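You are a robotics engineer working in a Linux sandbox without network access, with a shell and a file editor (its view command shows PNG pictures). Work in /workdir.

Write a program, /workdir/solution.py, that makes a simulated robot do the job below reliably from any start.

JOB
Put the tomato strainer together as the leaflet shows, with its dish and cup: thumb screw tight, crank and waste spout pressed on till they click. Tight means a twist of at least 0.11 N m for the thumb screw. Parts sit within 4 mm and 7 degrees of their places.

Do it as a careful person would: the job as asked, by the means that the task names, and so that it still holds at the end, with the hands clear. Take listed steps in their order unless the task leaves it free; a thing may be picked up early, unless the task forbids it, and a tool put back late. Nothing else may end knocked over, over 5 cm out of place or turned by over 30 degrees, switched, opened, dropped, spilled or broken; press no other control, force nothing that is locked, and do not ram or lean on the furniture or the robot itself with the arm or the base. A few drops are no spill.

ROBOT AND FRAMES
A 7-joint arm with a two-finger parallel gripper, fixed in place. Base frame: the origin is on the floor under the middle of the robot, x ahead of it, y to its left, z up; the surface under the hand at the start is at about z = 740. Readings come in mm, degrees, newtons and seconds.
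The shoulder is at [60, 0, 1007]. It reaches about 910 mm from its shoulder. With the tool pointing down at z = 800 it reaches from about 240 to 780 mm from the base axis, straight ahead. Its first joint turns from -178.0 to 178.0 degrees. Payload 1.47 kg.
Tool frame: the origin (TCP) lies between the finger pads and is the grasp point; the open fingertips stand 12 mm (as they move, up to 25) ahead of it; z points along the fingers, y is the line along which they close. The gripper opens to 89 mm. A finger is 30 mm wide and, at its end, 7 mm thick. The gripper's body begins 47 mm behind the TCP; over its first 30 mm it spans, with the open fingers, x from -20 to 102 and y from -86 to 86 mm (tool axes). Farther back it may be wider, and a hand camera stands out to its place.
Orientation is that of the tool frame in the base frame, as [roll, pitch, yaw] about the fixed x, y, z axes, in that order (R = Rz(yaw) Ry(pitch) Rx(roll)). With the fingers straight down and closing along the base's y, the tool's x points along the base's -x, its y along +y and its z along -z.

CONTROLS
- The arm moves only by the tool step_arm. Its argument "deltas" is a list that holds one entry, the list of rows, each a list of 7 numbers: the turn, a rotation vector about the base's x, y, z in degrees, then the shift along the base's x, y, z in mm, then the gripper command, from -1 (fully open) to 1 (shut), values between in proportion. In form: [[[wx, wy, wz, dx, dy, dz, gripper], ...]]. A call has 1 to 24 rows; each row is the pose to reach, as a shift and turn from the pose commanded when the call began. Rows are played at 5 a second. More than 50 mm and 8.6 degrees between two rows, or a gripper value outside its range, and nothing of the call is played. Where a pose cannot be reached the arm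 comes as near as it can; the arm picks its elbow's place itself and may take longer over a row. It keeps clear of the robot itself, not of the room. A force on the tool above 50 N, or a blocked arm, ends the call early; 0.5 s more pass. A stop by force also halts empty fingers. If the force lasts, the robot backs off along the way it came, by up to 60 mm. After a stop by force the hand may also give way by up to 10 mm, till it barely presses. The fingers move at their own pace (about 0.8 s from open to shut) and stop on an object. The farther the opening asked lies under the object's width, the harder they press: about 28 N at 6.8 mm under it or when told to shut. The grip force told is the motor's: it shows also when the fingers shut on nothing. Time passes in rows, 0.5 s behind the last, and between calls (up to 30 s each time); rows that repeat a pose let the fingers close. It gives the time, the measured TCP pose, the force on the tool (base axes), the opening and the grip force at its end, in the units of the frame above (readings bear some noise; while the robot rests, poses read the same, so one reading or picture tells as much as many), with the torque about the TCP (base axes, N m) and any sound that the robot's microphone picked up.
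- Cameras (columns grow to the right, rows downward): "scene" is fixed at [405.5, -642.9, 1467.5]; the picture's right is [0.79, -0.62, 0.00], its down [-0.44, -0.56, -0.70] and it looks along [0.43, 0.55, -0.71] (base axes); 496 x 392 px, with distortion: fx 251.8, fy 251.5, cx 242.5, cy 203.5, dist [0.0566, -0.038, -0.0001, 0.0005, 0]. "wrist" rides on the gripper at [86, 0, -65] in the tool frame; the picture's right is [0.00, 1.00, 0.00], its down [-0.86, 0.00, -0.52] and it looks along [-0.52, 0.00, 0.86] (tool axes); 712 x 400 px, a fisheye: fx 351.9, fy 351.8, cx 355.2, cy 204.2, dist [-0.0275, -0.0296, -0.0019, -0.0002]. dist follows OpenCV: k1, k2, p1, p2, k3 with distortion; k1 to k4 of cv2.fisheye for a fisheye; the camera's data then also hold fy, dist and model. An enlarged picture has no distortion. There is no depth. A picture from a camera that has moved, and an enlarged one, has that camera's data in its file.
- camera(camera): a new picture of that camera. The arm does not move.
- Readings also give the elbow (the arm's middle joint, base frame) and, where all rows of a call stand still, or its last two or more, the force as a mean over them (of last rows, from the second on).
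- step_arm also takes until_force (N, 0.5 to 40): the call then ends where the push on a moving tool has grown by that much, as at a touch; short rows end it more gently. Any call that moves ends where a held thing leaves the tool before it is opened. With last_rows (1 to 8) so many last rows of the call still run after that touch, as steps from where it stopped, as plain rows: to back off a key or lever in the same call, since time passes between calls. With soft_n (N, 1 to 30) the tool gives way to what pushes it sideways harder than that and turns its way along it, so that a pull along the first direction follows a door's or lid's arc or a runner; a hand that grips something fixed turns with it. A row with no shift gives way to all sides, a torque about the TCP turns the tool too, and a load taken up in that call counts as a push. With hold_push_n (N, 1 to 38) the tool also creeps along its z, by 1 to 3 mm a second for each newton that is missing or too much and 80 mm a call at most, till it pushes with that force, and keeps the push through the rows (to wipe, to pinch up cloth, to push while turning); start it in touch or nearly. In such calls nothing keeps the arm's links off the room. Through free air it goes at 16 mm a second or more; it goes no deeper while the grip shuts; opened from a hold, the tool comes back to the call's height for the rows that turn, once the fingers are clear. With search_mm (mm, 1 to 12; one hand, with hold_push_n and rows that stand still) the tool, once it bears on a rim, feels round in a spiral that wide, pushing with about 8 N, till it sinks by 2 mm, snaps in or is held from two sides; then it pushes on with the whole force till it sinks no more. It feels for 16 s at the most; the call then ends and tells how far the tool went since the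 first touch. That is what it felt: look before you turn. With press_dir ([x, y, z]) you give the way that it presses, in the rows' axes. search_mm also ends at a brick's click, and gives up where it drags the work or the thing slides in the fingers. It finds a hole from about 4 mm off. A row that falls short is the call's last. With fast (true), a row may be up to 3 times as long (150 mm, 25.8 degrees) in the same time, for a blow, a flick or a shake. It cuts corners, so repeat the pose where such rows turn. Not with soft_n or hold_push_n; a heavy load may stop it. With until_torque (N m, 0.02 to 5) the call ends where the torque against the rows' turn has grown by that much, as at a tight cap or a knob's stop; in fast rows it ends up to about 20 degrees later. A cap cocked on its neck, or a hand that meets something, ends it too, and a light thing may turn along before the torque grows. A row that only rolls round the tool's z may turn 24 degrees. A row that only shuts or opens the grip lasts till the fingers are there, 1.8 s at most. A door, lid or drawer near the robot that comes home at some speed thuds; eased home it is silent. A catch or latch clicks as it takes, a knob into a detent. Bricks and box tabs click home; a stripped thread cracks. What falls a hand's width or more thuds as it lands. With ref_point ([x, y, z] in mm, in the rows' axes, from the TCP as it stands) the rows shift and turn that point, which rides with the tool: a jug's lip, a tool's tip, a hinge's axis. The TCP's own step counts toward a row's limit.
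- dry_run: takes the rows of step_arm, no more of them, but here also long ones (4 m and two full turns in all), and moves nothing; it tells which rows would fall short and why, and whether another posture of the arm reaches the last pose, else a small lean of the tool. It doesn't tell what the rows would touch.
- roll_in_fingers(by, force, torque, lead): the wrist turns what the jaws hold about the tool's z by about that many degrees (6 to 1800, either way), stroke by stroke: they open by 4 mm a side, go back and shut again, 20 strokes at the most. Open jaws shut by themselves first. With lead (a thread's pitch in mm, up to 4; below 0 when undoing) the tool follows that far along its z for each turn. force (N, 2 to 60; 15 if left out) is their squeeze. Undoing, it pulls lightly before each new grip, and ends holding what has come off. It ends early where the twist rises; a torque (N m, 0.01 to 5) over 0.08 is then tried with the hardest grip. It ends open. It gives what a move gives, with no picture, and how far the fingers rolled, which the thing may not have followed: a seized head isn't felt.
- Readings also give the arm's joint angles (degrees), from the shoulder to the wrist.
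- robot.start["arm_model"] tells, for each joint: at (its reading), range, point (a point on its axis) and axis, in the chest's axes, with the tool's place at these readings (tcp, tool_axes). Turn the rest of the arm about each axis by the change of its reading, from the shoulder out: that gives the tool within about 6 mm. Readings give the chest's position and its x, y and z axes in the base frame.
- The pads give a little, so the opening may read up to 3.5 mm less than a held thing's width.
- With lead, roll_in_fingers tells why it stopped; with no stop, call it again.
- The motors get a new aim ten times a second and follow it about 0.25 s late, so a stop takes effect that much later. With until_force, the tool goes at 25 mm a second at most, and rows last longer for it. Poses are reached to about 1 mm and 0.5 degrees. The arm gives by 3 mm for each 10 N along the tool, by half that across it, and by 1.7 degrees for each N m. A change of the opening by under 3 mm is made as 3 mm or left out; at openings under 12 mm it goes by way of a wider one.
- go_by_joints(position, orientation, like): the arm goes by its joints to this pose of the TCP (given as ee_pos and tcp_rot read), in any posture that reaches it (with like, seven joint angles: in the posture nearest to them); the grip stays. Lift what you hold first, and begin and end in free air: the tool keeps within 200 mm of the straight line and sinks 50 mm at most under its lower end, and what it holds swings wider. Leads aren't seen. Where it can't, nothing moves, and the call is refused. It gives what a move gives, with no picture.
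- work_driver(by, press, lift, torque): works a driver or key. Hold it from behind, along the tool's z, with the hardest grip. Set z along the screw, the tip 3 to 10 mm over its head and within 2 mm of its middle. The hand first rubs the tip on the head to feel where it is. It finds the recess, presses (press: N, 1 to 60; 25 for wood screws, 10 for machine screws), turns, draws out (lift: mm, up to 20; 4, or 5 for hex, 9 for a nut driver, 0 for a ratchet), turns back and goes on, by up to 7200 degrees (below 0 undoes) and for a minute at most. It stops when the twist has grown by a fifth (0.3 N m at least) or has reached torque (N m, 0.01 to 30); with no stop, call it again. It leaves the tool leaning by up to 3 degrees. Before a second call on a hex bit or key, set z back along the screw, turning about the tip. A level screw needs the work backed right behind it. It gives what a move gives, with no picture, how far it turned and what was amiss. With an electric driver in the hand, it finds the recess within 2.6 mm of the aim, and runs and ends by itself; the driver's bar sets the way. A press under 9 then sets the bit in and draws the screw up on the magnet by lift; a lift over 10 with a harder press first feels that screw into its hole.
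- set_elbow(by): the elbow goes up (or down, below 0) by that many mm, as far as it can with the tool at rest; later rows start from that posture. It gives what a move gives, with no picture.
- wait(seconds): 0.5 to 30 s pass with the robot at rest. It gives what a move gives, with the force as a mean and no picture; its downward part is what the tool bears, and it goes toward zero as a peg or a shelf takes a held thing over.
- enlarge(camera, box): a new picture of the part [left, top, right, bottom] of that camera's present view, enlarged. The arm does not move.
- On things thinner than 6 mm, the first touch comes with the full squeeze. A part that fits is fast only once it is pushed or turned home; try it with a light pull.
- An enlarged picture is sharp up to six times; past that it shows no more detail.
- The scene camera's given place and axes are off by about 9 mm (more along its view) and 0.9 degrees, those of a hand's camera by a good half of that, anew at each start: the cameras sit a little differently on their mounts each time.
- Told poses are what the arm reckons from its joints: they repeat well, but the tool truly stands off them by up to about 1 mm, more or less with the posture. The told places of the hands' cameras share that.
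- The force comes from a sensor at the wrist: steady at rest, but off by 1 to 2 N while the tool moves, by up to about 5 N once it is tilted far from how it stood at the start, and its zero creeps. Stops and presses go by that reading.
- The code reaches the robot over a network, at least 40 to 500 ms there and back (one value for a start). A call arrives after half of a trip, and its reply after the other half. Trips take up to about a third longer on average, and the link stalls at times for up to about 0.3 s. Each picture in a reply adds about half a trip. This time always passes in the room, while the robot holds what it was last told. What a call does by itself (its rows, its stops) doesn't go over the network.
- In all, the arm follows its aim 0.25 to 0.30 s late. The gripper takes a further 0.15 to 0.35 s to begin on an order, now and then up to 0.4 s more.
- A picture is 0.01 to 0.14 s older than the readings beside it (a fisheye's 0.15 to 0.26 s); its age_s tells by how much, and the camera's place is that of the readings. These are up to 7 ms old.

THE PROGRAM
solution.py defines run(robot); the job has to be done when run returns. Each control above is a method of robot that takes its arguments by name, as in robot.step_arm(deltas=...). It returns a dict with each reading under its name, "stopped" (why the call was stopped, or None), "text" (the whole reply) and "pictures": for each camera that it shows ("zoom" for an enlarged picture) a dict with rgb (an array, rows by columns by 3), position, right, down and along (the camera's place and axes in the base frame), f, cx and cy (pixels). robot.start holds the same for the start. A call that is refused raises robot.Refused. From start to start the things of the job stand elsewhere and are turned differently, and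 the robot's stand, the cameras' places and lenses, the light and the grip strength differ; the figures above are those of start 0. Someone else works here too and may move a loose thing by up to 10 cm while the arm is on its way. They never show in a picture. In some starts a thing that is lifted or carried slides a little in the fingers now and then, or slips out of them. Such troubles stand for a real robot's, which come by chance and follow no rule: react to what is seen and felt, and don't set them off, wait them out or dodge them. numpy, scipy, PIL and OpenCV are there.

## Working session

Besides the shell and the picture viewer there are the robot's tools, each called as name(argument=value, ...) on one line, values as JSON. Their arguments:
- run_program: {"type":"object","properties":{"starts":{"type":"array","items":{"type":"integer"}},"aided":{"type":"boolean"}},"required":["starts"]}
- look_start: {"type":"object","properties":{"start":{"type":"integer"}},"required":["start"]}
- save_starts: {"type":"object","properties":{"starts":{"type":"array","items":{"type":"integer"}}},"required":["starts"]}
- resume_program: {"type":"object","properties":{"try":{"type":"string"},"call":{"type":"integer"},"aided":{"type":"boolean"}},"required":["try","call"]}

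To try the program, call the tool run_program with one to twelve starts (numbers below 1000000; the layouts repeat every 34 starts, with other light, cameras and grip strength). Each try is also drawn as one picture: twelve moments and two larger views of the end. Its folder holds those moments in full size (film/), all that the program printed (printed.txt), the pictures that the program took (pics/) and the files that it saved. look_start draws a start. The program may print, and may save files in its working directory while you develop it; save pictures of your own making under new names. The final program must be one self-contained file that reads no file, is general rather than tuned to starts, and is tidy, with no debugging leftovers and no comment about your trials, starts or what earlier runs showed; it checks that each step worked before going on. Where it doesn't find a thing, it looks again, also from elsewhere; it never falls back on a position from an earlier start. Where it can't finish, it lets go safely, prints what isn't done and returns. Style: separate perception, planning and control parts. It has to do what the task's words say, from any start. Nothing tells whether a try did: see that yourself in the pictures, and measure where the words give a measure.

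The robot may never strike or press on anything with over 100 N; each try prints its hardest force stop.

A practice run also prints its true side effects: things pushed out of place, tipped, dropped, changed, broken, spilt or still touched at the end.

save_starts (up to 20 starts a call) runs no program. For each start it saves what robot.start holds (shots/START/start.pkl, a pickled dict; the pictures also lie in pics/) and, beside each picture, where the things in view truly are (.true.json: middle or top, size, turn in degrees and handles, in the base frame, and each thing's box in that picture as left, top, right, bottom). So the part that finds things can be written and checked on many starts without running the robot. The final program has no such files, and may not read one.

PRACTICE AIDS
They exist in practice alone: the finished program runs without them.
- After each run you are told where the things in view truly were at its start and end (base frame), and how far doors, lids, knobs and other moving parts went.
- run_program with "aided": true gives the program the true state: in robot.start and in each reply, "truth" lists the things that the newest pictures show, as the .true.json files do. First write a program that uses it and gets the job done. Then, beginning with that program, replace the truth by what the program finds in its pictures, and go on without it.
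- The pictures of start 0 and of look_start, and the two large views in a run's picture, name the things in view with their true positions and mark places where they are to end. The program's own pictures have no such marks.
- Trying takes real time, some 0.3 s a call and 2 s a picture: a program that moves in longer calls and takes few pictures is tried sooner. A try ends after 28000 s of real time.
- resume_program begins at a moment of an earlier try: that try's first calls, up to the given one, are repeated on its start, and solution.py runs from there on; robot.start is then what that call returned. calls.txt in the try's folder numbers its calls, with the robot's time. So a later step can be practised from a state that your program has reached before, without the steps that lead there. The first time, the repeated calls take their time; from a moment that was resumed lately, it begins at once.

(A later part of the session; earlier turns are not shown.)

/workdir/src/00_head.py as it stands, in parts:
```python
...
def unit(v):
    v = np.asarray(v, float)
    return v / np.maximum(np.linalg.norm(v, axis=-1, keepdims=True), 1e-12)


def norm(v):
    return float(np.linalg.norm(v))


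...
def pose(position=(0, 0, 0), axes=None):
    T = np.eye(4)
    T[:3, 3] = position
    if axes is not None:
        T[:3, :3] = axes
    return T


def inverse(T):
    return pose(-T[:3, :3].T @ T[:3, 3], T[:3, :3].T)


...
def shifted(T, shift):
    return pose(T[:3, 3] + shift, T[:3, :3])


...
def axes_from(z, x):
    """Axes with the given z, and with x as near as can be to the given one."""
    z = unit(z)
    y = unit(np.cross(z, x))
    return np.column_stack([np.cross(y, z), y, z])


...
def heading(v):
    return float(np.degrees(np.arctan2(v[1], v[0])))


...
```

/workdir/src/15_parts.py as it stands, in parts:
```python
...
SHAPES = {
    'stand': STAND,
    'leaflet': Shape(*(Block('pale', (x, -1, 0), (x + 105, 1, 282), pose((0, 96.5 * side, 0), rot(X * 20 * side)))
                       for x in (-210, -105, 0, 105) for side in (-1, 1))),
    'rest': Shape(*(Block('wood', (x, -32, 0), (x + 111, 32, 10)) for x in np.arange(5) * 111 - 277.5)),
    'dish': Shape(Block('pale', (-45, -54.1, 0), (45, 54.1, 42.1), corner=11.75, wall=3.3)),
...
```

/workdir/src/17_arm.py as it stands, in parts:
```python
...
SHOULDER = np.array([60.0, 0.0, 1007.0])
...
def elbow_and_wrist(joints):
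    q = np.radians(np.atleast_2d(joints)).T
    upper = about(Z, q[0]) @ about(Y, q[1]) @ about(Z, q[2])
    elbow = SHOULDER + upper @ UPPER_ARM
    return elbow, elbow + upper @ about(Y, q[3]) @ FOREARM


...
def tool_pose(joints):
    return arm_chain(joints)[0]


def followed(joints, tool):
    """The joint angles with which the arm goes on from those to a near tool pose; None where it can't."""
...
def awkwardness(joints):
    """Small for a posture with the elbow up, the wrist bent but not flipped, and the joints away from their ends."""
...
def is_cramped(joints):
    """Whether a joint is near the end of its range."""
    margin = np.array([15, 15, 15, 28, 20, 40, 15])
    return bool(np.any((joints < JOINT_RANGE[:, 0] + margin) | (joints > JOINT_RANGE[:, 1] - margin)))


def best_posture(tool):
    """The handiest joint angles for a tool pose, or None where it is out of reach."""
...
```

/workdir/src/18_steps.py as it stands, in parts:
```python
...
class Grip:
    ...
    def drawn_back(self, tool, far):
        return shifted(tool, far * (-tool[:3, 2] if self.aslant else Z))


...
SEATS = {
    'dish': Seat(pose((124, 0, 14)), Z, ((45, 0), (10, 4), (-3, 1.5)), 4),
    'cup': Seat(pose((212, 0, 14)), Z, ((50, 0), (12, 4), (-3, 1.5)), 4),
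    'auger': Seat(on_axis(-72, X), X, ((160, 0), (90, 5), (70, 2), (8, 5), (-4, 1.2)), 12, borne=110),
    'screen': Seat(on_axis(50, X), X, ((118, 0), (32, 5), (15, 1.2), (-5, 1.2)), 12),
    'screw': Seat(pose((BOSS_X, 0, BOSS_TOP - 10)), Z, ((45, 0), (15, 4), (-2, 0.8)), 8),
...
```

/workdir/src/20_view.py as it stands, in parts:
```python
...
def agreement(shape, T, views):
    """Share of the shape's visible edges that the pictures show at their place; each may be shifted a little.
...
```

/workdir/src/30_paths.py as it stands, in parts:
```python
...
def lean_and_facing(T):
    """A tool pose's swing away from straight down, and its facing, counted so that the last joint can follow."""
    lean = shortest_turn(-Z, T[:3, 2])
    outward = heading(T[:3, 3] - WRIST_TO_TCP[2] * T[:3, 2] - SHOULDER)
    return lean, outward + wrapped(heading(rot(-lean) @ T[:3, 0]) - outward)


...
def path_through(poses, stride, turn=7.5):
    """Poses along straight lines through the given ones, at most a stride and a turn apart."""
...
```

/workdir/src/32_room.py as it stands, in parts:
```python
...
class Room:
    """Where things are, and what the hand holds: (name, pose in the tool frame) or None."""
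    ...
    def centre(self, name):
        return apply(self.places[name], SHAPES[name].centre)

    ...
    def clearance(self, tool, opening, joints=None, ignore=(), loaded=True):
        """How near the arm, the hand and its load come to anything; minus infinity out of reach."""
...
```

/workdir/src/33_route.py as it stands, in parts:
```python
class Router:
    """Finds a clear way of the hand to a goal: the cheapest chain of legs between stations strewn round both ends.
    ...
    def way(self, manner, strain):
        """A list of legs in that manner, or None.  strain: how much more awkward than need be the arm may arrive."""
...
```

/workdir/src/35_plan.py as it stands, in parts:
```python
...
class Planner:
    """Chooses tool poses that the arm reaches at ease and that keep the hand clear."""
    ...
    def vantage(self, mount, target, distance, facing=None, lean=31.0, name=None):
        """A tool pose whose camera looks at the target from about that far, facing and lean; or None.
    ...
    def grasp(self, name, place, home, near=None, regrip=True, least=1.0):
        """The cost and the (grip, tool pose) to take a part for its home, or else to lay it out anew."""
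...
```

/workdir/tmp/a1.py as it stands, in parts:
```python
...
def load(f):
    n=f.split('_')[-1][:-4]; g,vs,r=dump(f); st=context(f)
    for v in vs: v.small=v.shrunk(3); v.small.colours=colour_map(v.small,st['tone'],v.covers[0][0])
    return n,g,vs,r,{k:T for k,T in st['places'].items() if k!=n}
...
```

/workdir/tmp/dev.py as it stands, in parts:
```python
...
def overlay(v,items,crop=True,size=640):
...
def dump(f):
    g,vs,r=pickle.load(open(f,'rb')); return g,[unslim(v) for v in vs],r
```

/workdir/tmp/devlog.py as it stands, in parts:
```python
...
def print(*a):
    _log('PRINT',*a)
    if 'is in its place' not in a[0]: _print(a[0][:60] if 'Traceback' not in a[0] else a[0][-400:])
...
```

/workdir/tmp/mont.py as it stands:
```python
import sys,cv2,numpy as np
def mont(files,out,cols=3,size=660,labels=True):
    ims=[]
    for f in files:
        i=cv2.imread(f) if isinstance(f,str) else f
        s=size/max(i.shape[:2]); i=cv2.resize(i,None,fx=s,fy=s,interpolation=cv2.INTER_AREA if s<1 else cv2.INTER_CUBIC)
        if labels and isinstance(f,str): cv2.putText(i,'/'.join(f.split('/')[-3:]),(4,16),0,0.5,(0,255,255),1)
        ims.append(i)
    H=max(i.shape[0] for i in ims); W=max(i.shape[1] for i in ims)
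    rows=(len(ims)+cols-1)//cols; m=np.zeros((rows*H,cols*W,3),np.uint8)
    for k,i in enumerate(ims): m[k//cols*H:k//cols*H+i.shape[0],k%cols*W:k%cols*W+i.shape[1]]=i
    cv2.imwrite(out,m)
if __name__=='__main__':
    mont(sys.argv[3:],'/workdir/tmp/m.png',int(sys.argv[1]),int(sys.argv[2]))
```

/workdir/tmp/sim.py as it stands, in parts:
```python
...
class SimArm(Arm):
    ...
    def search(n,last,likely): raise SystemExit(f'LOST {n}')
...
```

```bash
cd /workdir && grep -H "SWING off" runs/04[4-9]*/log.txt runs/05*/log.txt runs/06*/log.txt | sed -E 's/runs.//; s/.log.txt//; s/lean//g; s/ +/ /g' | cut -c1-230; grep -H "REFUSED" runs/05*/log.txt runs/06*/log.txt | sed -E 's/runs.//; s/.log.txt//; s/go_by_joints it found no way there; nothing moved//; s/ +/ /g' | cut -c1-200 | head -40; cat runs/05[4-9]*/calls.txt runs/06*/calls.txt | grep -c go_by
```

```text
051_start140:[175 455s] SWING off [449. 239. 931.] 0>171 face 91 got [449. 238. 931.] 0>-179 face 91 [ 23. -0. 9. 123. 0. 57. -60.] wanted [ -9. -0. 40. 123. 0. 57. -60.]
051_start141:[275 648s] SWING off [575. 164. 975.] 20>-0 face -0 got [575. 164. 975.] 20>-0 face -0 [ -6. 1. 26. 121. -11. 40. 27.] wanted [-33. 2. 53. 121. -12. 40. 28.]
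053_start154:[175 471s] SWING off [ 523. 373. 1013.] 48>57 face 54 got [ 523. 372. 1013.] 48>56 face 54 [ 41. 1. -1. 125. 61. 14. -69.] wanted [ 16. 1. 24. 125. 60. 14. -68.]
056_start208:[177 449s] SWING off [451. 243. 931.] 0>87 face 91 got [450. 242. 930.] 0>2 face 92 [ 59. 0. -27. 123. 0. 57. -60.] wanted [ 87. 1. -55. 123. 1. 57. -60.]
058_start221:[398 980s] SWING off [389. 335. 947.] 0>-175 face 130 got [389. 334. 948.] 0>175 face 130 [ 43. 1. 2. 119. 0. 60. -85.] wanted [ 7. 1. 39. 119. -1. 60. -84.]
059_start229:[313 876s] SWING off [573. 93. 939.] 20>-0 face -0 got [573. 93. 939.] 20>-0 face 0 [ 48. -0. -37. 129. -7. 32. 17.] wanted [-51. -1. 62. 129. -6. 32. 16.]
060_start241:[167 348s] SWING off [514. -20. 927.] 6>83 face -97 got [514. -20. 927.] 6>81 face -98 [-10. -1. 5. 125. 8. 56. 88.] wanted [ 32. -0. -37. 125. 7. 56. 88.]
060_start243:[156 270s] SWING off [522. 9. 938.] 0>144 face 1 got [522. 9. 938.] 0>46 face 1 [-66. 1. 67. 122. -1. 58. 0.] wanted [-35. 0. 37. 121. -0. 58. 0.]
060_start247:[122 259s] SWING off [ 490. -106. 888.] 0>-18 face 78 got [ 490. -106. 888.] 0>79 face 78 [-60. 1. 46. 130. -1. 49. -92.] wanted [-20. 1. 6. 130. -0. 49. -92.]
060_start249:[317 780s] SWING off [487. 156. 931.] 0>145 face 87 got [487. 156. 930.] 0>-3 face 87 [ -6. -1. 26. 124. 0. 57. -67.] wanted [-34. -1. 54. 124. 1. 57. -68.]
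062_start256:[271 675s] SWING off [ 535. 370. 1027.] 51>54 face 52 got [ 535. 370. 1027.] 51>54 face 52 [ 36. 1. 4. 124. 64. 12. -70.] wanted [ 11. 2. 29. 124. 63. 11. -70.]
062_start256:[532 1210s] SWING off [524. 89. 943.] 20>-0 face -0 got [563. 180. 921.] 46>8 face -19 [ 30. 8. 6. 137. 71. -22. -23.] wanted [ 3. -10. 9. 138. -5. 32. 16.]
050_start64:[3 5s] REFUSED [ 295. -328. 1109.] [-54. -50. -1. 159. 23. 17. -28.] from [ 498. 2. 1096.] [ 0. -31. -0. 136. -0. 44. 0.]
053_start148:[304 688s] REFUSED [480. 266. 935.] [ 80. 16. -20. 139. 79. -46. -28.] from [521. 114. 975.] [ 10. -12. 6. 135. -7. 38. 20.]
054_start161:[324 714s] REFUSED [ 576. 159. 1015.] [ 12. 2. 27. 132. 82. -32. -80.] from [620. 375. 921.] [ 33. 46. 1. 58. -1. 76. -56.]
056_start211:[223 565s] REFUSED [ 623. 169. 1157.] [ 74. 7. -55. 91. -11. 62. -67.] from [579. 116. 898.] [ 131. -26. -116. 114. -19. 49. -66.]
056_start214:[368 879s] REFUSED [ 396. 167. 1130.] [ -5. -66. 48. 156. 139. 1. -84.] from [458. 148. 925.] [ -35. -101. 100. 161. 128. 36. -28.]
056_start214:[369 900s] REFUSED step_arm row 1 steps farther than a row can; nothing moved [] [] from [459. 148. 925.] [ -35. -101. 100. 161. 128. 36. -28.]
056_start214:[374 916s] REFUSED [ 311. 473. 1049.] [-20. -61. 70. 134. 94. 43. -23.] from [472. 159. 937.] [-40. -95. 95. 157. 126. 32. -34.]
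056_start214:[375 939s] REFUSED [ 313. 472. 1050.] [-20. -61. 70. 134. 94. 43. -23.] from [472. 159. 937.] [-40. -95. 95. 157. 127. 32. -34.]
056_start214:[376 955s] REFUSED step_arm row 1 steps farther than a row can; nothing moved [] [] from [462. 199. 949.] [ -36. -104. 92. 157. 122. 42. -25.]
056_start214:[376 955s] REFUSED [ 237. 520. 1065.] [-16. -65. 68. 130. 92. 52. -15.] from [462. 199. 949.] [ -36. -104. 92. 157. 122. 42. -25.]
056_start214:[377 966s] REFUSED step_arm row 1 steps farther than a row can; nothing moved [] [] from [462. 199. 949.] [ -36. -104. 92. 157. 122. 42. -25.]
060_start241:[517 1216s] REFUSED [ 270. -249. 1041.] [-66. -49. 1. 152. 29. 60. -64.] from [ 356. -267. 914.] [-47. -10. 5. 137. 1. 53. 48.]
062_start256:[563 1275s] REFUSED [477. 132. 955.] [ 79. 13. -28. 138. 99. -53. -36.] from [571. 374. 922.] [ 32. 35. 6. 76. -4. 70. -51.]
3094
```

```bash
cd /workdir && ls runs/062_start256 | grep -vE "^(o|d)0" | tr '\n' ' '; sed -n 498,535p runs/062_start256/calls.txt | awk '{printf "%s:%s:%s ",$1,$2,$4}'; cd tmp; cat > c256.py <<'E'
from dev import *
f=sorted(glob.glob('/workdir/runs/062_start256/s*_spout.state'))[-1]; d=pickle.load(open(f,'rb'))
room=Room(); room.places=d['places']; room.table=d['table']; pl=Planner(room); mount=d['mount']
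st=room.places['stand']; c=room.centre('spout'); dist=150+1.3*SHAPES['spout'].radius
V=[pl.vantage(mount,c,dist,heading(st[:3,1]),lean) for lean in (75,20)]
for T in V: print(T[:3,3],lean_and_facing(T),best_posture(T).round(),is_cramped(best_posture(T)),awkwardness(best_posture(T)),room.clearance(T,0))
for seed in range(6):
    r=Router(room,V[0],best_posture(V[0]),V[1],0,np.random.default_rng(seed)); legs=r.way(Router.swing,45)
    print([(l[0][-1][:3,3].round(),l[1].round(),l[2]) for l in legs])
E
OMP_NUM_THREADS=1 python3 -u c256.py
```

```text
calls.txt film film.png log.txt pics printed.txt s0033_dish.state s0056_cup.state s0108_dish.state s0113_auger.state s0141_screen.state s0222_dish.state s0224_cup.state s0226_screw.state s0269_bushing.state s0318_screen.state s0348_dish.state s0350_cup.state s0352_crank.state s0376_crank.state s0387_spout.state s0418_spout.state s0622_crank.state s0626_hopper.state s0651_plunger.state solution.py 498:1141.2:step_arm 499:1145.6:step_arm 500:1147.1:step_arm 501:1148.5:step_arm 502:1152.2:go_by_joints 503:1153.4:step_arm 504:1154.6:wait 505:1154.7:enlarge 506:1156.8:step_arm 507:1160.1:go_by_joints 508:1161.2:wait 509:1161.4:enlarge 510:1165.5:step_arm 511:1168.2:go_by_joints 512:1169.3:wait 513:1169.5:enlarge 514:1171.3:step_arm 515:1174.6:step_arm 516:1176.5:step_arm 517:1178.4:step_arm 518:1180.0:step_arm 519:1181.7:step_arm 520:1183.9:step_arm 521:1186.4:go_by_joints 522:1189.3:go_by_joints 523:1192.4:step_arm 524:1196.5:step_arm 525:1198.0:step_arm 526:1199.5:step_arm 527:1203.2:go_by_joints 528:1204.5:step_arm 529:1205.7:wait 530:1205.8:enlarge 531:1207.8:step_arm 532:1209.7:go_by_joints 533:1211.1:step_arm 534:1214.0:go_by_joints 535:1217.1:step_arm [478.72 132.27 888.72] (array([-25.56, -54.28,   0.  ]), -25.217020757341643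) [ 33.  -5.   3. 151. -95.  49. 140.] False [15.27] 40.0
[525.3   89.17 942.16] (array([ -0.08, -20.  ,   0.  ]), -0.21702075734164517) [  2.  -9.  10. 138.  -5.  32.  16.] False [5.35] 40.0
[(array([525.,  89., 942.]), array([  2.,  -9.,  10., 138.,  -5.,  32.,  16.]), True)]
[(array([525.,  89., 942.]), array([  2.,  -9.,  10., 138.,  -5.,  32.,  16.]), True)]
[(array([525.,  89., 942.]), array([  2.,  -9.,  10., 138.,  -5.,  32.,  16.]), True)]
[(array([525.,  89., 942.]), array([  2.,  -9.,  10., 138.,  -5.,  32.,  16.]), True)]
[(array([525.,  89., 942.]), array([  2.,  -9.,  10., 138.,  -5.,  32.,  16.]), True)]
[(array([525.,  89., 942.]), array([  2.,  -9.,  10., 138.,  -5.,  32.,  16.]), True)]
```

```bash
cd /workdir/tmp; cat >> c256.py <<'E'
a=np.array([30,8,6,137,71,-22,-23.]); b=np.array([3,-10,9,138,-5,32,16.])
for f in np.arange(-0.7,1.01,0.1):
    j=a+(b-a)*f; T=tool_pose(j); print(round(f,1),j.round(),T[:3,3].round(),round(norm(lean_and_facing(T)[0])),round(room.clearance(T,0,j)))
a=np.array([79,13,-28,138,99,-53,-36.])
for f in np.arange(0,1.01,0.1):
    j=a+(b-a)*f; T=tool_pose(j); print(round(f,1),j.round(),T[:3,3].round(),round(norm(lean_and_facing(T)[0])),round(room.clearance(T,0,j)))
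E
OMP_NUM_THREADS=1 python3 -u c256.py | tail -30; ls ../runs/062_start256/pics | tail -5
```

```text
[(array([525.,  89., 942.]), array([  2.,  -9.,  10., 138.,  -5.,  32.,  16.]), True)]
-0.7 [ 49.  21.   4. 136. 124. -60. -50.] [375.  75. 864.] 48 40
-0.6 [ 46.  19.   4. 136. 117. -54. -46.] [413.  87. 864.] 46 40
-0.5 [ 44.  17.   4. 136. 109. -49. -42.] [449. 101. 867.] 45 40
-0.4 [ 41.  15.   5. 137. 101. -44. -39.] [481. 116. 874.] 44 40
-0.3 [ 38.  13.   5. 137.  94. -38. -35.] [509. 132. 883.] 44 33
-0.2 [ 35.  12.   5. 137.  86. -33. -31.] [532. 148. 894.] 45 21
-0.1 [ 33.  10.   6. 137.  79. -27. -27.] [550. 163. 906.] 46 16
-0.0 [ 30.   8.   6. 137.  71. -22. -23.] [564. 176. 918.] 46 0
0.1 [ 27.   6.   6. 137.  63. -17. -19.] [573. 187. 929.] 46 -2
0.2 [ 25.   4.   7. 137.  56. -11. -15.] [577. 195. 939.] 45 3
0.3 [ 22.   3.   7. 137.  48.  -6. -11.] [578. 200. 946.] 44 10
0.4 [ 19.   1.   7. 137.  41.  -0.  -7.] [576. 200. 951.] 42 14
0.5 [ 17.  -1.   7. 138.  33.   5.  -4.] [571. 195. 954.] 39 17
0.6 [ 14.  -3.   8. 138.  25.  10.   0.] [564. 185. 954.] 36 19
0.7 [ 11.  -5.   8. 138.  18.  16.   4.] [556. 170. 953.] 32 25
0.8 [  8.  -6.   8. 138.  10.  21.   8.] [547. 149. 951.] 28 40
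0.9 [  6.  -8.   9. 138.   3.  27.  12.] [537. 122. 949.] 24 40
1.0 [  3. -10.   9. 138.  -5.  32.  16.] [526.  90. 948.] 20 40
0.0 [ 79.  13. -28. 138.  99. -53. -36.] [478. 131. 958.] 60 40
0.1 [ 71.  11. -24. 138.  89. -44. -31.] [515. 153. 955.] 57 40
0.2 [ 64.   8. -21. 138.  78. -36. -26.] [543. 174. 956.] 55 27
0.3 [ 56.   6. -17. 138.  68. -27. -20.] [562. 193. 959.] 53 24
0.4 [ 49.   4. -13. 138.  57. -19. -15.] [573. 207. 964.] 51 28
0.5 [ 41.   2. -10. 138.  47. -10. -10.] [577. 214. 968.] 48 33
0.6 [ 33.  -1.  -6. 138.  37.  -2.  -5.] [574. 212. 969.] 44 33
0.7 [ 26.  -3.  -2. 138.  26.   7.   0.] [566. 200. 966.] 39 29
0.8 [ 18.  -5.   2. 138.  16.  15.   6.] [555. 175. 961.] 33 29
0.9 [ 11.  -8.   5. 138.   5.  24.  11.] [542. 139. 954.] 26 40
1.0 [  3. -10.   9. 138.  -5.  32.  16.] [526.  90. 948.] 20 40
727_zoom.png
733_zoom.json
733_zoom.png
737_wrist.json
737_wrist.png
```

```bash
cd /workdir/tmp; ls ../runs/062_start256/pics | sed -n '/^5[0-9][0-9]_zoom.json/p' | tr '\n' ' '; cat > c256b.py <<'E'
from dev import *
f=sorted(glob.glob('/workdir/runs/062_start256/s*_spout.state'))[-1]; d=pickle.load(open(f,'rb'))
room=Room(); room.places=d['places']; room.table=d['table']; pl=Planner(room); mount=d['mount']
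for g in sorted(glob.glob('/workdir/runs/062_start256/pics/*_zoom.json')):
    n=int(os.path.basename(g)[:3])
    if 520<n<640:
        j=json.load(open(g)); 
        cam=pose(j['position'],axes_from(np.array(j['along'],float),np.array(j['right'],float))); T=cam@inverse(d['told'])
        print(n,T[:3,3].round(),round(norm(lean_and_facing(T)[0])),round(lean_and_facing(T)[1]),best_posture(T).round())
E
OMP_NUM_THREADS=1 python3 -u c256b.py; cat ../runs/062_start256/pics/733_zoom.json | head -30 | tr -d '\n '
```

```text
505_zoom.json 509_zoom.json 513_zoom.json 531_zoom.json 535_zoom.json 539_zoom.json 557_zoom.json 561_zoom.json 565_zoom.json 583_zoom.json 595_zoom.json 599_zoom.json 531 [475. 134. 889.] 60 -25 [ 26.  25.  27. 141.  84. -68. -20.]
535 [520.  91. 944.] 20 0 [ 19. -10.  -7. 139. -10.  32.  20.]
539 [569.  91. 920.] 1 -90 [  3.  11.   7. 111.  -0.  57. 100.]
557 [475. 133. 887.] 60 -25 [ 26.  25.  27. 141.  84. -68. -20.]
561 [521.  90. 942.] 20 0 [  3. -10.   9. 139.  -5.  31.  16.]
565 [569.  93. 920.] 1 -90 [  7.  12.   3. 110.   0.  58. 100.]
583 [474. 133. 888.] 60 -25 [ 45.  -5.  -9. 151. -95.  51. 140.]
595 [474. 133. 888.] 60 -25 [ 31.  24.  22. 141.  85. -66. -20.]
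599 [520.  91. 943.] 20 0 [ 18. -10.  -5. 139. -10.  32.  20.]
603 [569.  93. 921.] 0 -90 [  9.  11.   1. 111.   0.  58. 100.]
623 [474. 133. 888.] 60 -25 [ 52.  -5. -15. 151. -95.  52. 140.]
626 [520.  91. 943.] 20 0 [ 18. -10.  -6. 139. -10.  32.  20.]
630 [571.  93. 918.] 1 -89 [  1.  12.  10. 110.  -1.  58. 100.]
{"position":[592.9,283.6,1173.5],"right":[0.4992,-0.8664,-0.0025],"down":[-0.8641,-0.4976,-0.0764],"along":[0.0649,0.0403,-0.997],"f":1927.0,"cx":284.8,"cy":-75.9,"age_s":0.184}
```

```bash
cd /workdir/tmp; grep -E "seated spout|levelled|push spout" ../runs/062_start256/log.txt | cut -c1-170; cat > c256c.py <<'E'
from dev import *
ims=[]
for n in ('0433','0459','0484'):
    g,vs,r=dump(f'/workdir/runs/062_start256/d{n}_seated_spout.pkl')
    print(n,'guess',g[:3,3],'fit',r[1][:3,3],r[0],[round(agreement(SHAPES['spout'],r[1],[v]),2) for v in vs])
    for i,v in enumerate(vs): cv2.imwrite(f'/tmp/v{n}_{i}.png',overlay(v,[(SHAPES['spout'],r[1])])); ims.append(f'/tmp/v{n}_{i}.png')
    for al in np.arange(-5,3):
        T=r[1]@pose((0,0,al)); print('  ',al,[round(agreement(SHAPES['spout'],T,[v]),2) for v in vs],end='')
    print()
os.system('cd /workdir; python3 tmp/mont.py 2 600 '+' '.join(ims[:4]))
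E
OMP_NUM_THREADS=1 python3 -u c256c.py
```

```text
[414 970s]   push spout True short by 0.0 [572.  93. 860.] lean 1>91 face -89 F [-1.7 -5.1  0.7] gap 35.7 j [  3.  17.   7. 114.  -2.  49. 100.]
[418 975s]    seated spout q=0.98 offsets [0.7 0.9 1.2] in stand [149.7   1.8 102.5] err [-0.1 -1.4  0.6] (true [572.0, 96.0, 841.0] 95.0/92)
[433 1006s]    seated spout q=0.83 offsets [3.3 0.5 0.4] in stand [152.3   1.4 102.7] err [ 0.2 -3.  -0.8] (true [571.0, 95.0, 843.0] 140.0/91)
[459 1062s]    seated spout q=0.88 offsets [1.2 1.2 0.7] in stand [150.2   0.9 102.2] err [-0.3 -0.9 -1.3] (true [571.0, 95.0, 843.0] 5.0/91)
[484 1111s]    seated spout q=0.83 offsets [4.3 1.2 1.2] in stand [153.3   0.7 102.8] err [-0.7 -2.9  0.9] (true [571.0, 94.0, 841.0] 4.0/91)
[509 1161s]    seated spout q=0.83 offsets [3.3 1.  0.9] in stand [152.2   0.9 102.5] err [-0.5 -2.9 -1. ] (true [571.0, 95.0, 843.0] 2.0/91)
[546 1237s]    seated spout q=0.82 offsets [3.4 1.3 0.8] in stand [152.4   0.4 103.1] err [ 0.1 -3.1 -0.3] (true [570.0, 95.0, 843.0] 1.0/91)
[571 1291s]    seated spout q=0.91 offsets [2.7 2.8 0.7] in stand [151.7   1.1 100.3] err [-0.5 -1.4 -1.2] (true [572.0, 94.0, 841.0] 2.0/92)
[596 1341s]    seated spout q=0.82 offsets [3.9 1.  0.4] in stand [152.9   2.  102.3] err [ 0.1 -2.6 -0.3] (true [572.0, 94.0, 842.0] 1.0/91)
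[622 1395s]    seated spout q=0.88 offsets [1.3 1.5 0.4] in stand [150.2   1.  104.5] err [ 0.9 -0.9 -0.1] (true [570.0, 95.0, 844.0] 0.0/90)
[622 1395s]   levelled True [ 1.2  1.2 -0.7]
0433 guess [571.53 119.6  842.37] fit [571.08 117.03 842.55] 0.8339876461348756 [np.float64(0.96), np.float64(0.62)]
   -5 [np.float64(0.47), np.float64(0.59)]   -4 [np.float64(0.49), np.float64(0.59)]   -3 [np.float64(0.61), np.float64(0.63)]   -2 [np.float64(0.57), np.float64(1.0)]   -1 [np.float64(0.65), np.float64(0.61)]   0 [np.float64(0.96), np.float64(0.62)]   1 [np.float64(0.62), np.float64(0.62)]   2 [np.float64(0.52), np.float64(0.62)]
0459 guess [570.78 119.51 843.45] fit [570.65 119.12 842.09] 0.8808254767749469 [np.float64(0.69), np.float64(0.88)]
   -5 [np.float64(0.55), np.float64(0.55)]   -4 [np.float64(0.56), np.float64(0.57)]   -3 [np.float64(0.56), np.float64(0.59)]   -2 [np.float64(0.58), np.float64(0.59)]   -1 [np.float64(0.59), np.float64(0.63)]   0 [np.float64(0.69), np.float64(0.88)]   1 [np.float64(0.64), np.float64(0.61)]   2 [np.float64(0.8), np.float64(0.59)]
0484 guess [570.32 119.48 843.4 ] fit [570.37 116.05 842.62] 0.8323018195613645 [np.float64(0.44), np.float64(0.11)]
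   -5 [np.float64(0.09), np.float64(0.11)]   -4 [np.float64(0.08), np.float64(0.1)]   -3 [np.float64(0.21), np.float64(0.14)]   -2 [np.float64(0.14), np.float64(0.45)]   -1 [np.float64(0.23), np.float64(0.1)]   0 [np.float64(0.44), np.float64(0.11)]   1 [np.float64(0.15), np.float64(0.11)]   2 [np.float64(0.09), np.float64(0.14)]
```

View /workdir/tmp/m.png

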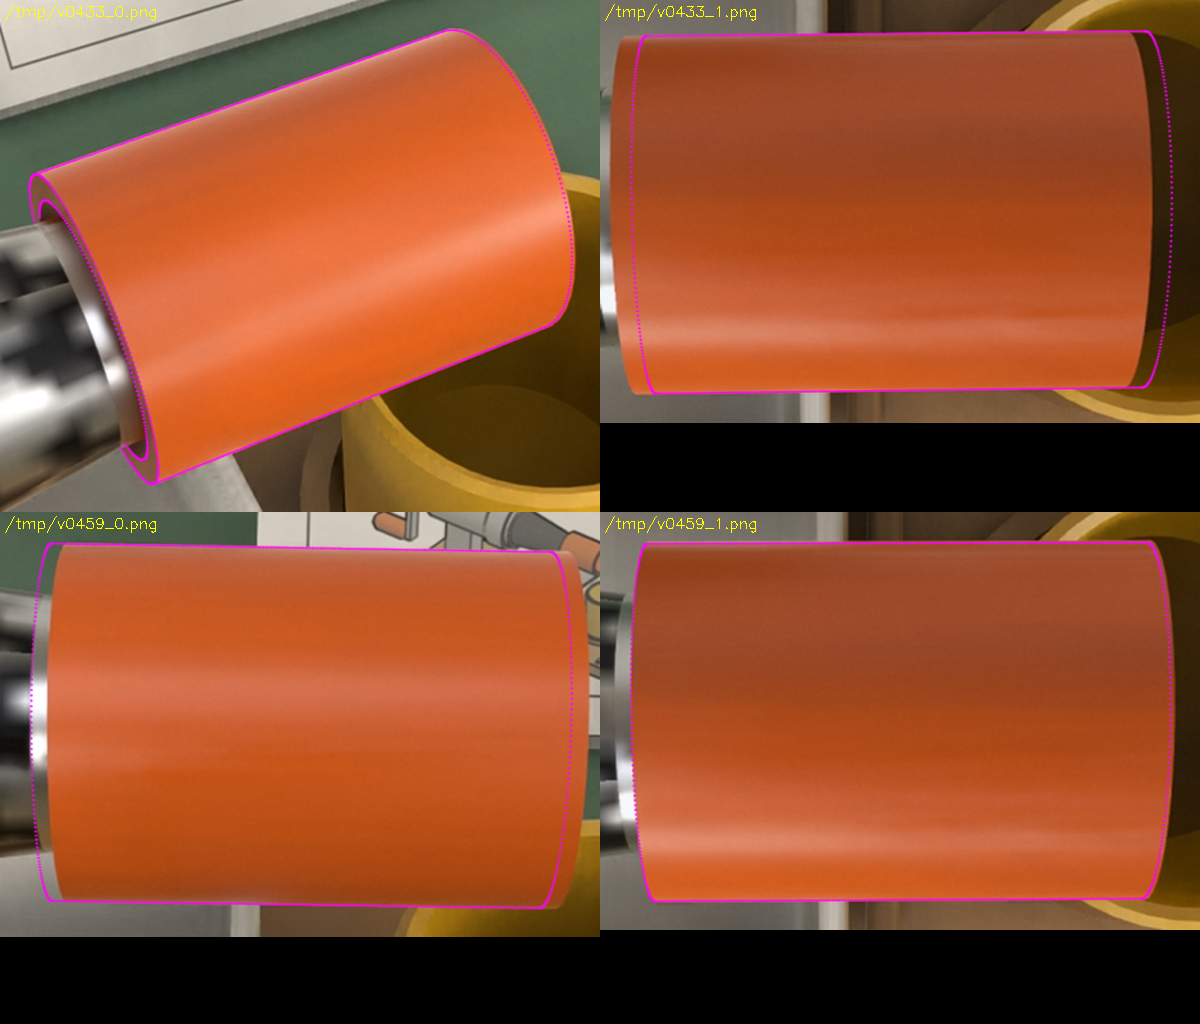

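```bash
cd /workdir/tmp; cat > c256d.py <<'E'
import glob,re,numpy as np,collections
R=collections.defaultdict(list); N=collections.defaultdict(list)
for f in sorted(glob.glob('/workdir/runs/05[1-9]*/log.txt')+glob.glob('/workdir/runs/06[02]*/log.txt')):
    L=open(f).read().splitlines(); on=False; n=0; key=None
    for l in L:
        if 'STEP' in l: on='level_spout' in l
        m=re.search(r'seated spout.* err \[(.*?)\] \(true \[(.*?),(.*?),',l)
        if on and m:
            key=int(round(float(m.group(2))/50-0.4)*50+20); R[key].append([float(x) for x in m.group(1).split()]); n+=1
    if key: N[key].append(n)
for k in sorted(R):
    a=np.array(R[k]); print(k,len(a),'mean',a.mean(0).round(1),'sd',a.std(0).round(1),'max',np.abs(a).max(0),collections.Counter(N[k]))
E
python3 c256d.py; cat > c256e.py <<'E'
from dev import *
f=sorted(glob.glob('/workdir/runs/062_start256/s*_spout.state'))[-1]; d=pickle.load(open(f,'rb'))
mount=d['mount']
for x,y in ((570,70),(570,170),(570,320),(620,70),(620,270),(670,170),(670,320),(720,170),(720,320)):
  room=Room(); room.table=d['table']; sh=np.array([x-570,y-270,0.]); room.places={k:shifted(T,sh) for k,T in d['places'].items() if k in SEATS and k not in('hopper','plunger') or k in('stand','leaflet')}
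  pl=Planner(room); st=room.places['stand']
  for name in ('spout','screw'):
    c=room.centre(name); dist=150+1.3*SHAPES[name].radius; row=[]
    for lean in (75,-20):
        T=pl.vantage(mount,c,dist,heading(st[:3,1]),lean); ray=unit(c-(T@mount)[:3,3]); j=best_posture(T)
        row.append(f'{lean}: view {np.degrees(np.arctan2(ray[0],-ray[2])):4.0f} d {norm(c-(T@mount)[:3,3]):.0f} x {T[0,3]:.0f} j {j.round().astype(int).tolist()} {"C" if is_cramped(j) else ""} {awkwardness(j)[0]:.0f}')
    print(x,y,name,' | '.join(row))
E
OMP_NUM_THREADS=1 python3 -u c256e.py; grep -n "look_at_seat" ../src/*.py
```

```text
520 7 mean [-0.1  0.1 -0.2] sd [0.3 0.2 0.9] max [0.5 0.3 1.5] Counter({1: 4, 3: 1})
570 49 mean [ 0.  -0.3 -0.1] sd [0.5 1.  0.5] max [1.1 3.1 1.3] Counter({1: 36, 2: 1, 8: 1, 3: 1})
620 23 mean [-0.   0.  -0.1] sd [0.5 0.5 0.6] max [1.  1.1 1.2] Counter({1: 23})
670 21 mean [ 0.2 -0.1 -0.1] sd [0.5 0.5 0.5] max [1.1 1.3 1.4] Counter({1: 21})
570 70 spout 75: view   52 d 190 x 463 j [-41, 39, 7, 163, -32, -91, -16] C 41 | -20: view  -23 d 190 x 563 j [-14, 9, 2, 108, 0, 63, -12]  1
570 70 screw 75: view   37 d 178 x 476 j [0, -7, 0, 175, 0, -48, 0] C 19 | -20: view  -43 d 178 x 590 j [0, 30, 0, 71, 0, 99, 0]  0
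570 170 spout 75: view   37 d 190 x 472 j [-3, 8, -1, 174, -3, -61, 0] C 19 | -20: view  -23 d 190 x 563 j [-11, 7, 10, 111, -1, 62, 0]  5
570 170 screw 75: view   49 d 178 x 476 j [42, 1, 3, 151, -100, 68, 152]  18 | -20: view  -43 d 178 x 590 j [12, 32, -4, 68, 5, 100, 8]  5
570 320 spout 75: view   52 d 190 x 463 j [41, 39, 0, 159, 39, -89, 12] C 29 | -20: view  -23 d 190 x 563 j [13, 11, 2, 107, 0, 63, 16]  1
570 320 screw 75: view   37 d 178 x 476 j [72, 15, -13, 143, 75, -48, -24]  18 | -20: view  -43 d 178 x 590 j [20, 46, 3, 46, 6, 107, 24]  19
620 70 spout 75: view   52 d 190 x 513 j [-31, 39, 3, 155, -27, -86, -8] C 23 | -20: view  -23 d 190 x 613 j [-8, 19, -4, 95, 1, 66, -12]  3
620 70 screw 75: view   52 d 178 x 519 j [0, 27, 0, 162, 0, -85, 0] C 21 | -20: view  -43 d 178 x 640 j [0, 47, 0, 43, 0, 110, 0]  18
620 270 spout 75: view   52 d 190 x 513 j [27, 39, -3, 156, 23, -88, 8] C 25 | -20: view  -23 d 190 x 613 j [14, 18, -6, 97, 2, 66, 8]  4
620 270 screw 75: view   37 d 178 x 526 j [52, 13, -6, 146, 59, -46, -20]  12 | -20: view  -23 d 178 x 605 j [21, 21, -1, 86, 0, 73, 20]  1
670 170 spout 75: view   52 d 190 x 563 j [-2, 39, 0, 151, -2, -84, 0] C 15 | -20: view  -23 d 190 x 663 j [-3, 27, 3, 84, -1, 70, 0]  2
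670 170 screw 75: view   37 d 178 x 576 j [19, 11, 5, 151, 31, -44, -12]  7 | -20: view  -23 d 178 x 655 j [14, 26, -6, 78, 3, 75, 8]  5
670 320 spout 75: view   37 d 190 x 572 j [31, 20, -1, 147, 35, -49, -8]  6 | -20: view  -23 d 190 x 663 j [16, 30, -4, 78, 2, 72, 12]  4
670 320 screw 75: view   37 d 178 x 576 j [42, 23, 5, 128, 67, -45, -32]  14 | -20: view  -23 d 178 x 655 j [20, 37, 4, 61, -2, 82, 24]  4
720 170 spout 75: view   37 d 190 x 622 j [-2, 21, 0, 145, -1, -47, 0]  0 | -20: view  -23 d 190 x 713 j [-2, 39, 2, 64, -2, 77, 0]  3
720 170 screw 75: view   37 d 178 x 626 j [20, 16, 0, 141, 28, -39, -12]  4 | -20: view  -23 d 178 x 705 j [10, 40, -3, 57, 2, 83, 8]  6
720 320 spout 75: view   37 d 190 x 622 j [25, 25, 2, 138, 34, -45, -12]  6 | -20: view  -23 d 190 x 713 j [12, 44, -1, 56, 1, 80, 12]  5
720 320 screw 75: view   37 d 178 x 626 j [40, 28, 3, 119, 66, -41, -36]  12 | -20: view   -9 d 178 x 681 j [25, 27, -5, 83, 3, 55, 20]  5
../src/60_job.py:219:    def look_at_seat(self, name, lean):
../src/60_job.py:241:                views.append(self.look_at_seat(name, lean))
../src/60_job.py:250:        self.measure('screen', [self.look_at_seat('screen', lean) for lean in (75, 20)])
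../src/60_job.py:290:        if not self.measure('screw', [self.look_at_seat('screw', lean) for lean in (75, 40)]):
../src/60_job.py:308:        self.measure(name, [self.look_at_seat(name, 40)])
../src/60_job.py:339:            self.measure(name, [self.look_at_seat(name, lean) for lean in (75, 20)])
```

```bash
cd /workdir/tmp; cat > c254.py <<'E'
from dev import *
for run,st,name,goalname in (('062_start254','s0163_screw','cup','screw'),):
    d=pickle.load(open(f'/workdir/runs/{run}/{st}.state','rb'))
    room=Room(); room.places=d['places']; room.table=d['table']; pl=Planner(room); mount=d['mount']; s=room.places['stand']
    c=room.centre(name); V=pl.vantage(mount,c,150+1.3*SHAPES[name].radius,heading(s[:3,1]),65); j=best_posture(V); print(V[:3,3],j)
    g,T=pl.grasp(goalname,room.places[goalname],s@SEATS[goalname].home)[1]; G=g.drawn_back(T,60); print(G[:3,3],best_posture(G))
    for seed in range(3):
        legs=Router(room,V,j,G,g.opening,np.random.default_rng(seed)).way(Router.swing,45)
        print([(len(l[0]),l[0][-1][:3,3].round(),l[1].round(),l[2]) for l in legs])
    q=j
    for l in legs:
        for P in path_through([tool_pose(q),*l[0]],30):
            q=followed(q,P); e,w=elbow_and_wrist(q); print(P[:3,3].round(),q.round(),'elbow',e[0].round(),'wrist',w[0].round(),round(norm(w[0]-SHOULDER)))
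E
OMP_NUM_THREADS=1 python3 -u c254.py; sed -n 380,392p ../runs/060_start248/calls.txt | tr '\n' ' '; grep -B8 -A3 "arm was blocked" ../runs/060_start248/log.txt | cut -c1-160 | head -16;  grep -rl "near the robot" ../runs/*/log.txt | tr '\n' ' '
```

```text
[470.98 -42.13 837.21] [-14.23  26.46   1.06 168.61 -11.61 -74.62  -4.  ]
[482.27 402.94 829.72] [ 46.84  27.61   0.88 105.24 -21.11  43.67  84.  ]
[(1, array([471.,  18., 947.]), array([ -4., -15.,  11., 176.,   6., -41.,   1.]), False), (1, array([486., 227., 913.]), array([ 29.,  -7.,  -2., 149.,  -6.,   6.,  41.]), True), (1, array([414., 331., 944.]), array([ 63.,   1., -14., 122., -17.,  53.,  80.]), True), (1, array([482., 403., 830.]), array([ 60.,  28., -13., 106., -12.,  42.,  78.]), False)]
[(1, array([471.,  18., 947.]), array([ -4., -15.,  11., 176.,   6., -41.,   1.]), False), (1, array([407., 277., 922.]), array([ 29.,  -6.,  14., 134., -17.,  47.,  76.]), True), (1, array([482., 403., 830.]), array([ 35.,  28.,  14., 105., -30.,  46.,  89.]), False)]
[(1, array([471.,  18., 947.]), array([ -4., -15.,  11., 176.,   6., -41.,   1.]), False), (1, array([419., 259., 914.]), array([ 50.,  -6.,  -9., 135., -20.,  46.,  76.]), True), (1, array([482., 403., 830.]), array([ 53.,  28.,  -6., 106., -16.,  43.,  81.]), False)]
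[471. -30. 859.] [-12.  19.   3. 171.  -9. -70.  -3.] elbow [ 201.  -28. 1268.] wrist [219. -26. 917.] 185
[471. -18. 881.] [-10.  10.   4. 173.  -5. -64.  -1.] elbow [ 164.  -15. 1286.] wrist [219. -16. 939.] 174
[471.  -6. 903.] [ -8.   2.   6. 175.  -2. -57.  -0.] elbow [ 122.   -3. 1298.] wrist [219.  -6. 961.] 166
[471.   6. 925.] [ -6.  -7.   8. 176.   2. -49.   1.] elbow [  77.    6. 1304.] wrist [219.   5. 983.] 161
[471.  18. 947.] [ -4. -15.  11. 176.   6. -41.   1.] elbow [  34.   12. 1303.] wrist [ 219.   17. 1005.] 160
[465.  45. 944.] [ -3. -21.  21. 174.  20. -29.   0.] elbow [   2.   22. 1298.] wrist [ 219.   49. 1023.] 168
[459.  71. 940.] [ -9. -26.  36. 171.  34. -16.  -1.] elbow [ -24.   44. 1289.] wrist [ 222.   83. 1042.] 185
[453.  98. 936.] [-17. -32.  49. 167.  41.  -3.   2.] elbow [ -49.   75. 1274.] wrist [ 226.  112. 1059.] 207
[448. 125. 933.] [-23. -37.  57. 163.  41.   9.   8.] elbow [ -66.  101. 1257.] wrist [ 232.  136. 1074.] 229
[442. 152. 929.] [-27. -40.  62. 158.  40.  19.  14.] elbow [ -71.  117. 1247.] wrist [ 240.  160. 1090.] 254
[436. 178. 925.] [-30. -41.  65. 152.  38.  28.  20.] elbow [ -69.  129. 1242.] wrist [ 249.  185. 1104.] 281
[430. 205. 922.] [-34. -41.  69. 147.  36.  36.  26.] elbow [ -60.  138. 1242.] wrist [ 260.  210. 1117.] 310
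[424. 232. 918.] [-38. -39.  73. 140.  34.  43.  32.] elbow [ -46.  146. 1244.] wrist [ 273.  235. 1128.] 340
[419. 259. 914.] [-43. -37.  79. 134.  32.  50.  37.] elbow [ -29.  154. 1246.] wrist [ 288.  261. 1137.] 370
[429. 283. 900.] [-50. -36.  87. 130.  32.  48.  39.] elbow [  -9.  166. 1244.] wrist [ 299.  282. 1124.] 388
[440. 307. 886.] [-58. -37.  96. 126.  33.  47.  41.] elbow [   8.  180. 1238.] wrist [ 311.  304. 1110.] 407
[450. 331. 872.] [-64. -39. 103. 121.  34.  47.  42.] elbow [  23.  197. 1227.] wrist [ 322.  326. 1096.] 428
[461. 355. 858.] [-70. -42. 109. 116.  36.  47.  43.] elbow [  37.  213. 1213.] wrist [ 333.  349. 1082.] 450
[472. 379. 844.] [-75. -46. 113. 110.  37.  48.  44.] elbow [  50.  229. 1197.] wrist [ 344.  372. 1068.] 472
[482. 403. 830.] [-80. -49. 117. 104.  39.  49.  46.] elbow [  65.  242. 1180.] wrist [ 355.  395. 1055.] 495
380 959.9 s step_arm 381 961.2 s step_arm 382 965.2 s go_by_joints 383 966.5 s wait 384 966.8 s enlarge 385 968.4 s wait 386 968.8 s enlarge 387 973.3 s step_arm 388 975.1 s step_arm 389 978.8 s wait 390 980.8 s step_arm 391 983.0 s go_by_joints 392 985.1 s go_by_joints [374 945s]    lying plunger q=0.94 moved [ 0.2 -0.7  0.3] 1deg err [-0.1  0.   0.6] (true [526.0, 400.0, 804.0] -4.0/0)
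[374 945s]   hang crank 11.6
[384 966s]    TRUTH moved crank [564.0, 209.0, 810.0] -> [570.0, 209.0, 810.0] 5.0 90
[384 966s]    seated crank q=0.90 offsets [0.6 1.3 0.6] in stand [-53.6   0.1 103.5] err [-0.4  0.3 -0.4] (true [570.0, 209.0, 810.0] 5.0/90)
[384 966s]   hung True 1.5
[384 966s] PRINT The crank is in its place.
[384 966s] STEP keep dish cpu 179
[386 968s]    seated dish q=0.94 offsets [-2.   2.6  1. ] in stand [126.8  -0.8  12. ] err [-0.8 -0.6 -1.9] (true [570.0, -6.0, 775.0] 90.0/0)
[388 975s]    step_arm stopped in row 4: the arm was blocked (arm near the robot's body); the commanded pose is now the measured one [] F [ 0.  -0.3 -0.4] gap 5
[388 975s] PRINT Trouble with the dish: the arm was stopped on its way: stopped in row 4: the arm was blocked (arm near the robot's body); the commanded pose is
[388 975s]   grasp dish cost inf 
[388 975s]   grasp dish cost inf {'least': -1.5}
[388 975s] PRINT Trouble with the dish: there is no way to grip the dish.
../runs/060_start248/log.txt ../runs/062_start254/log.txt 
```

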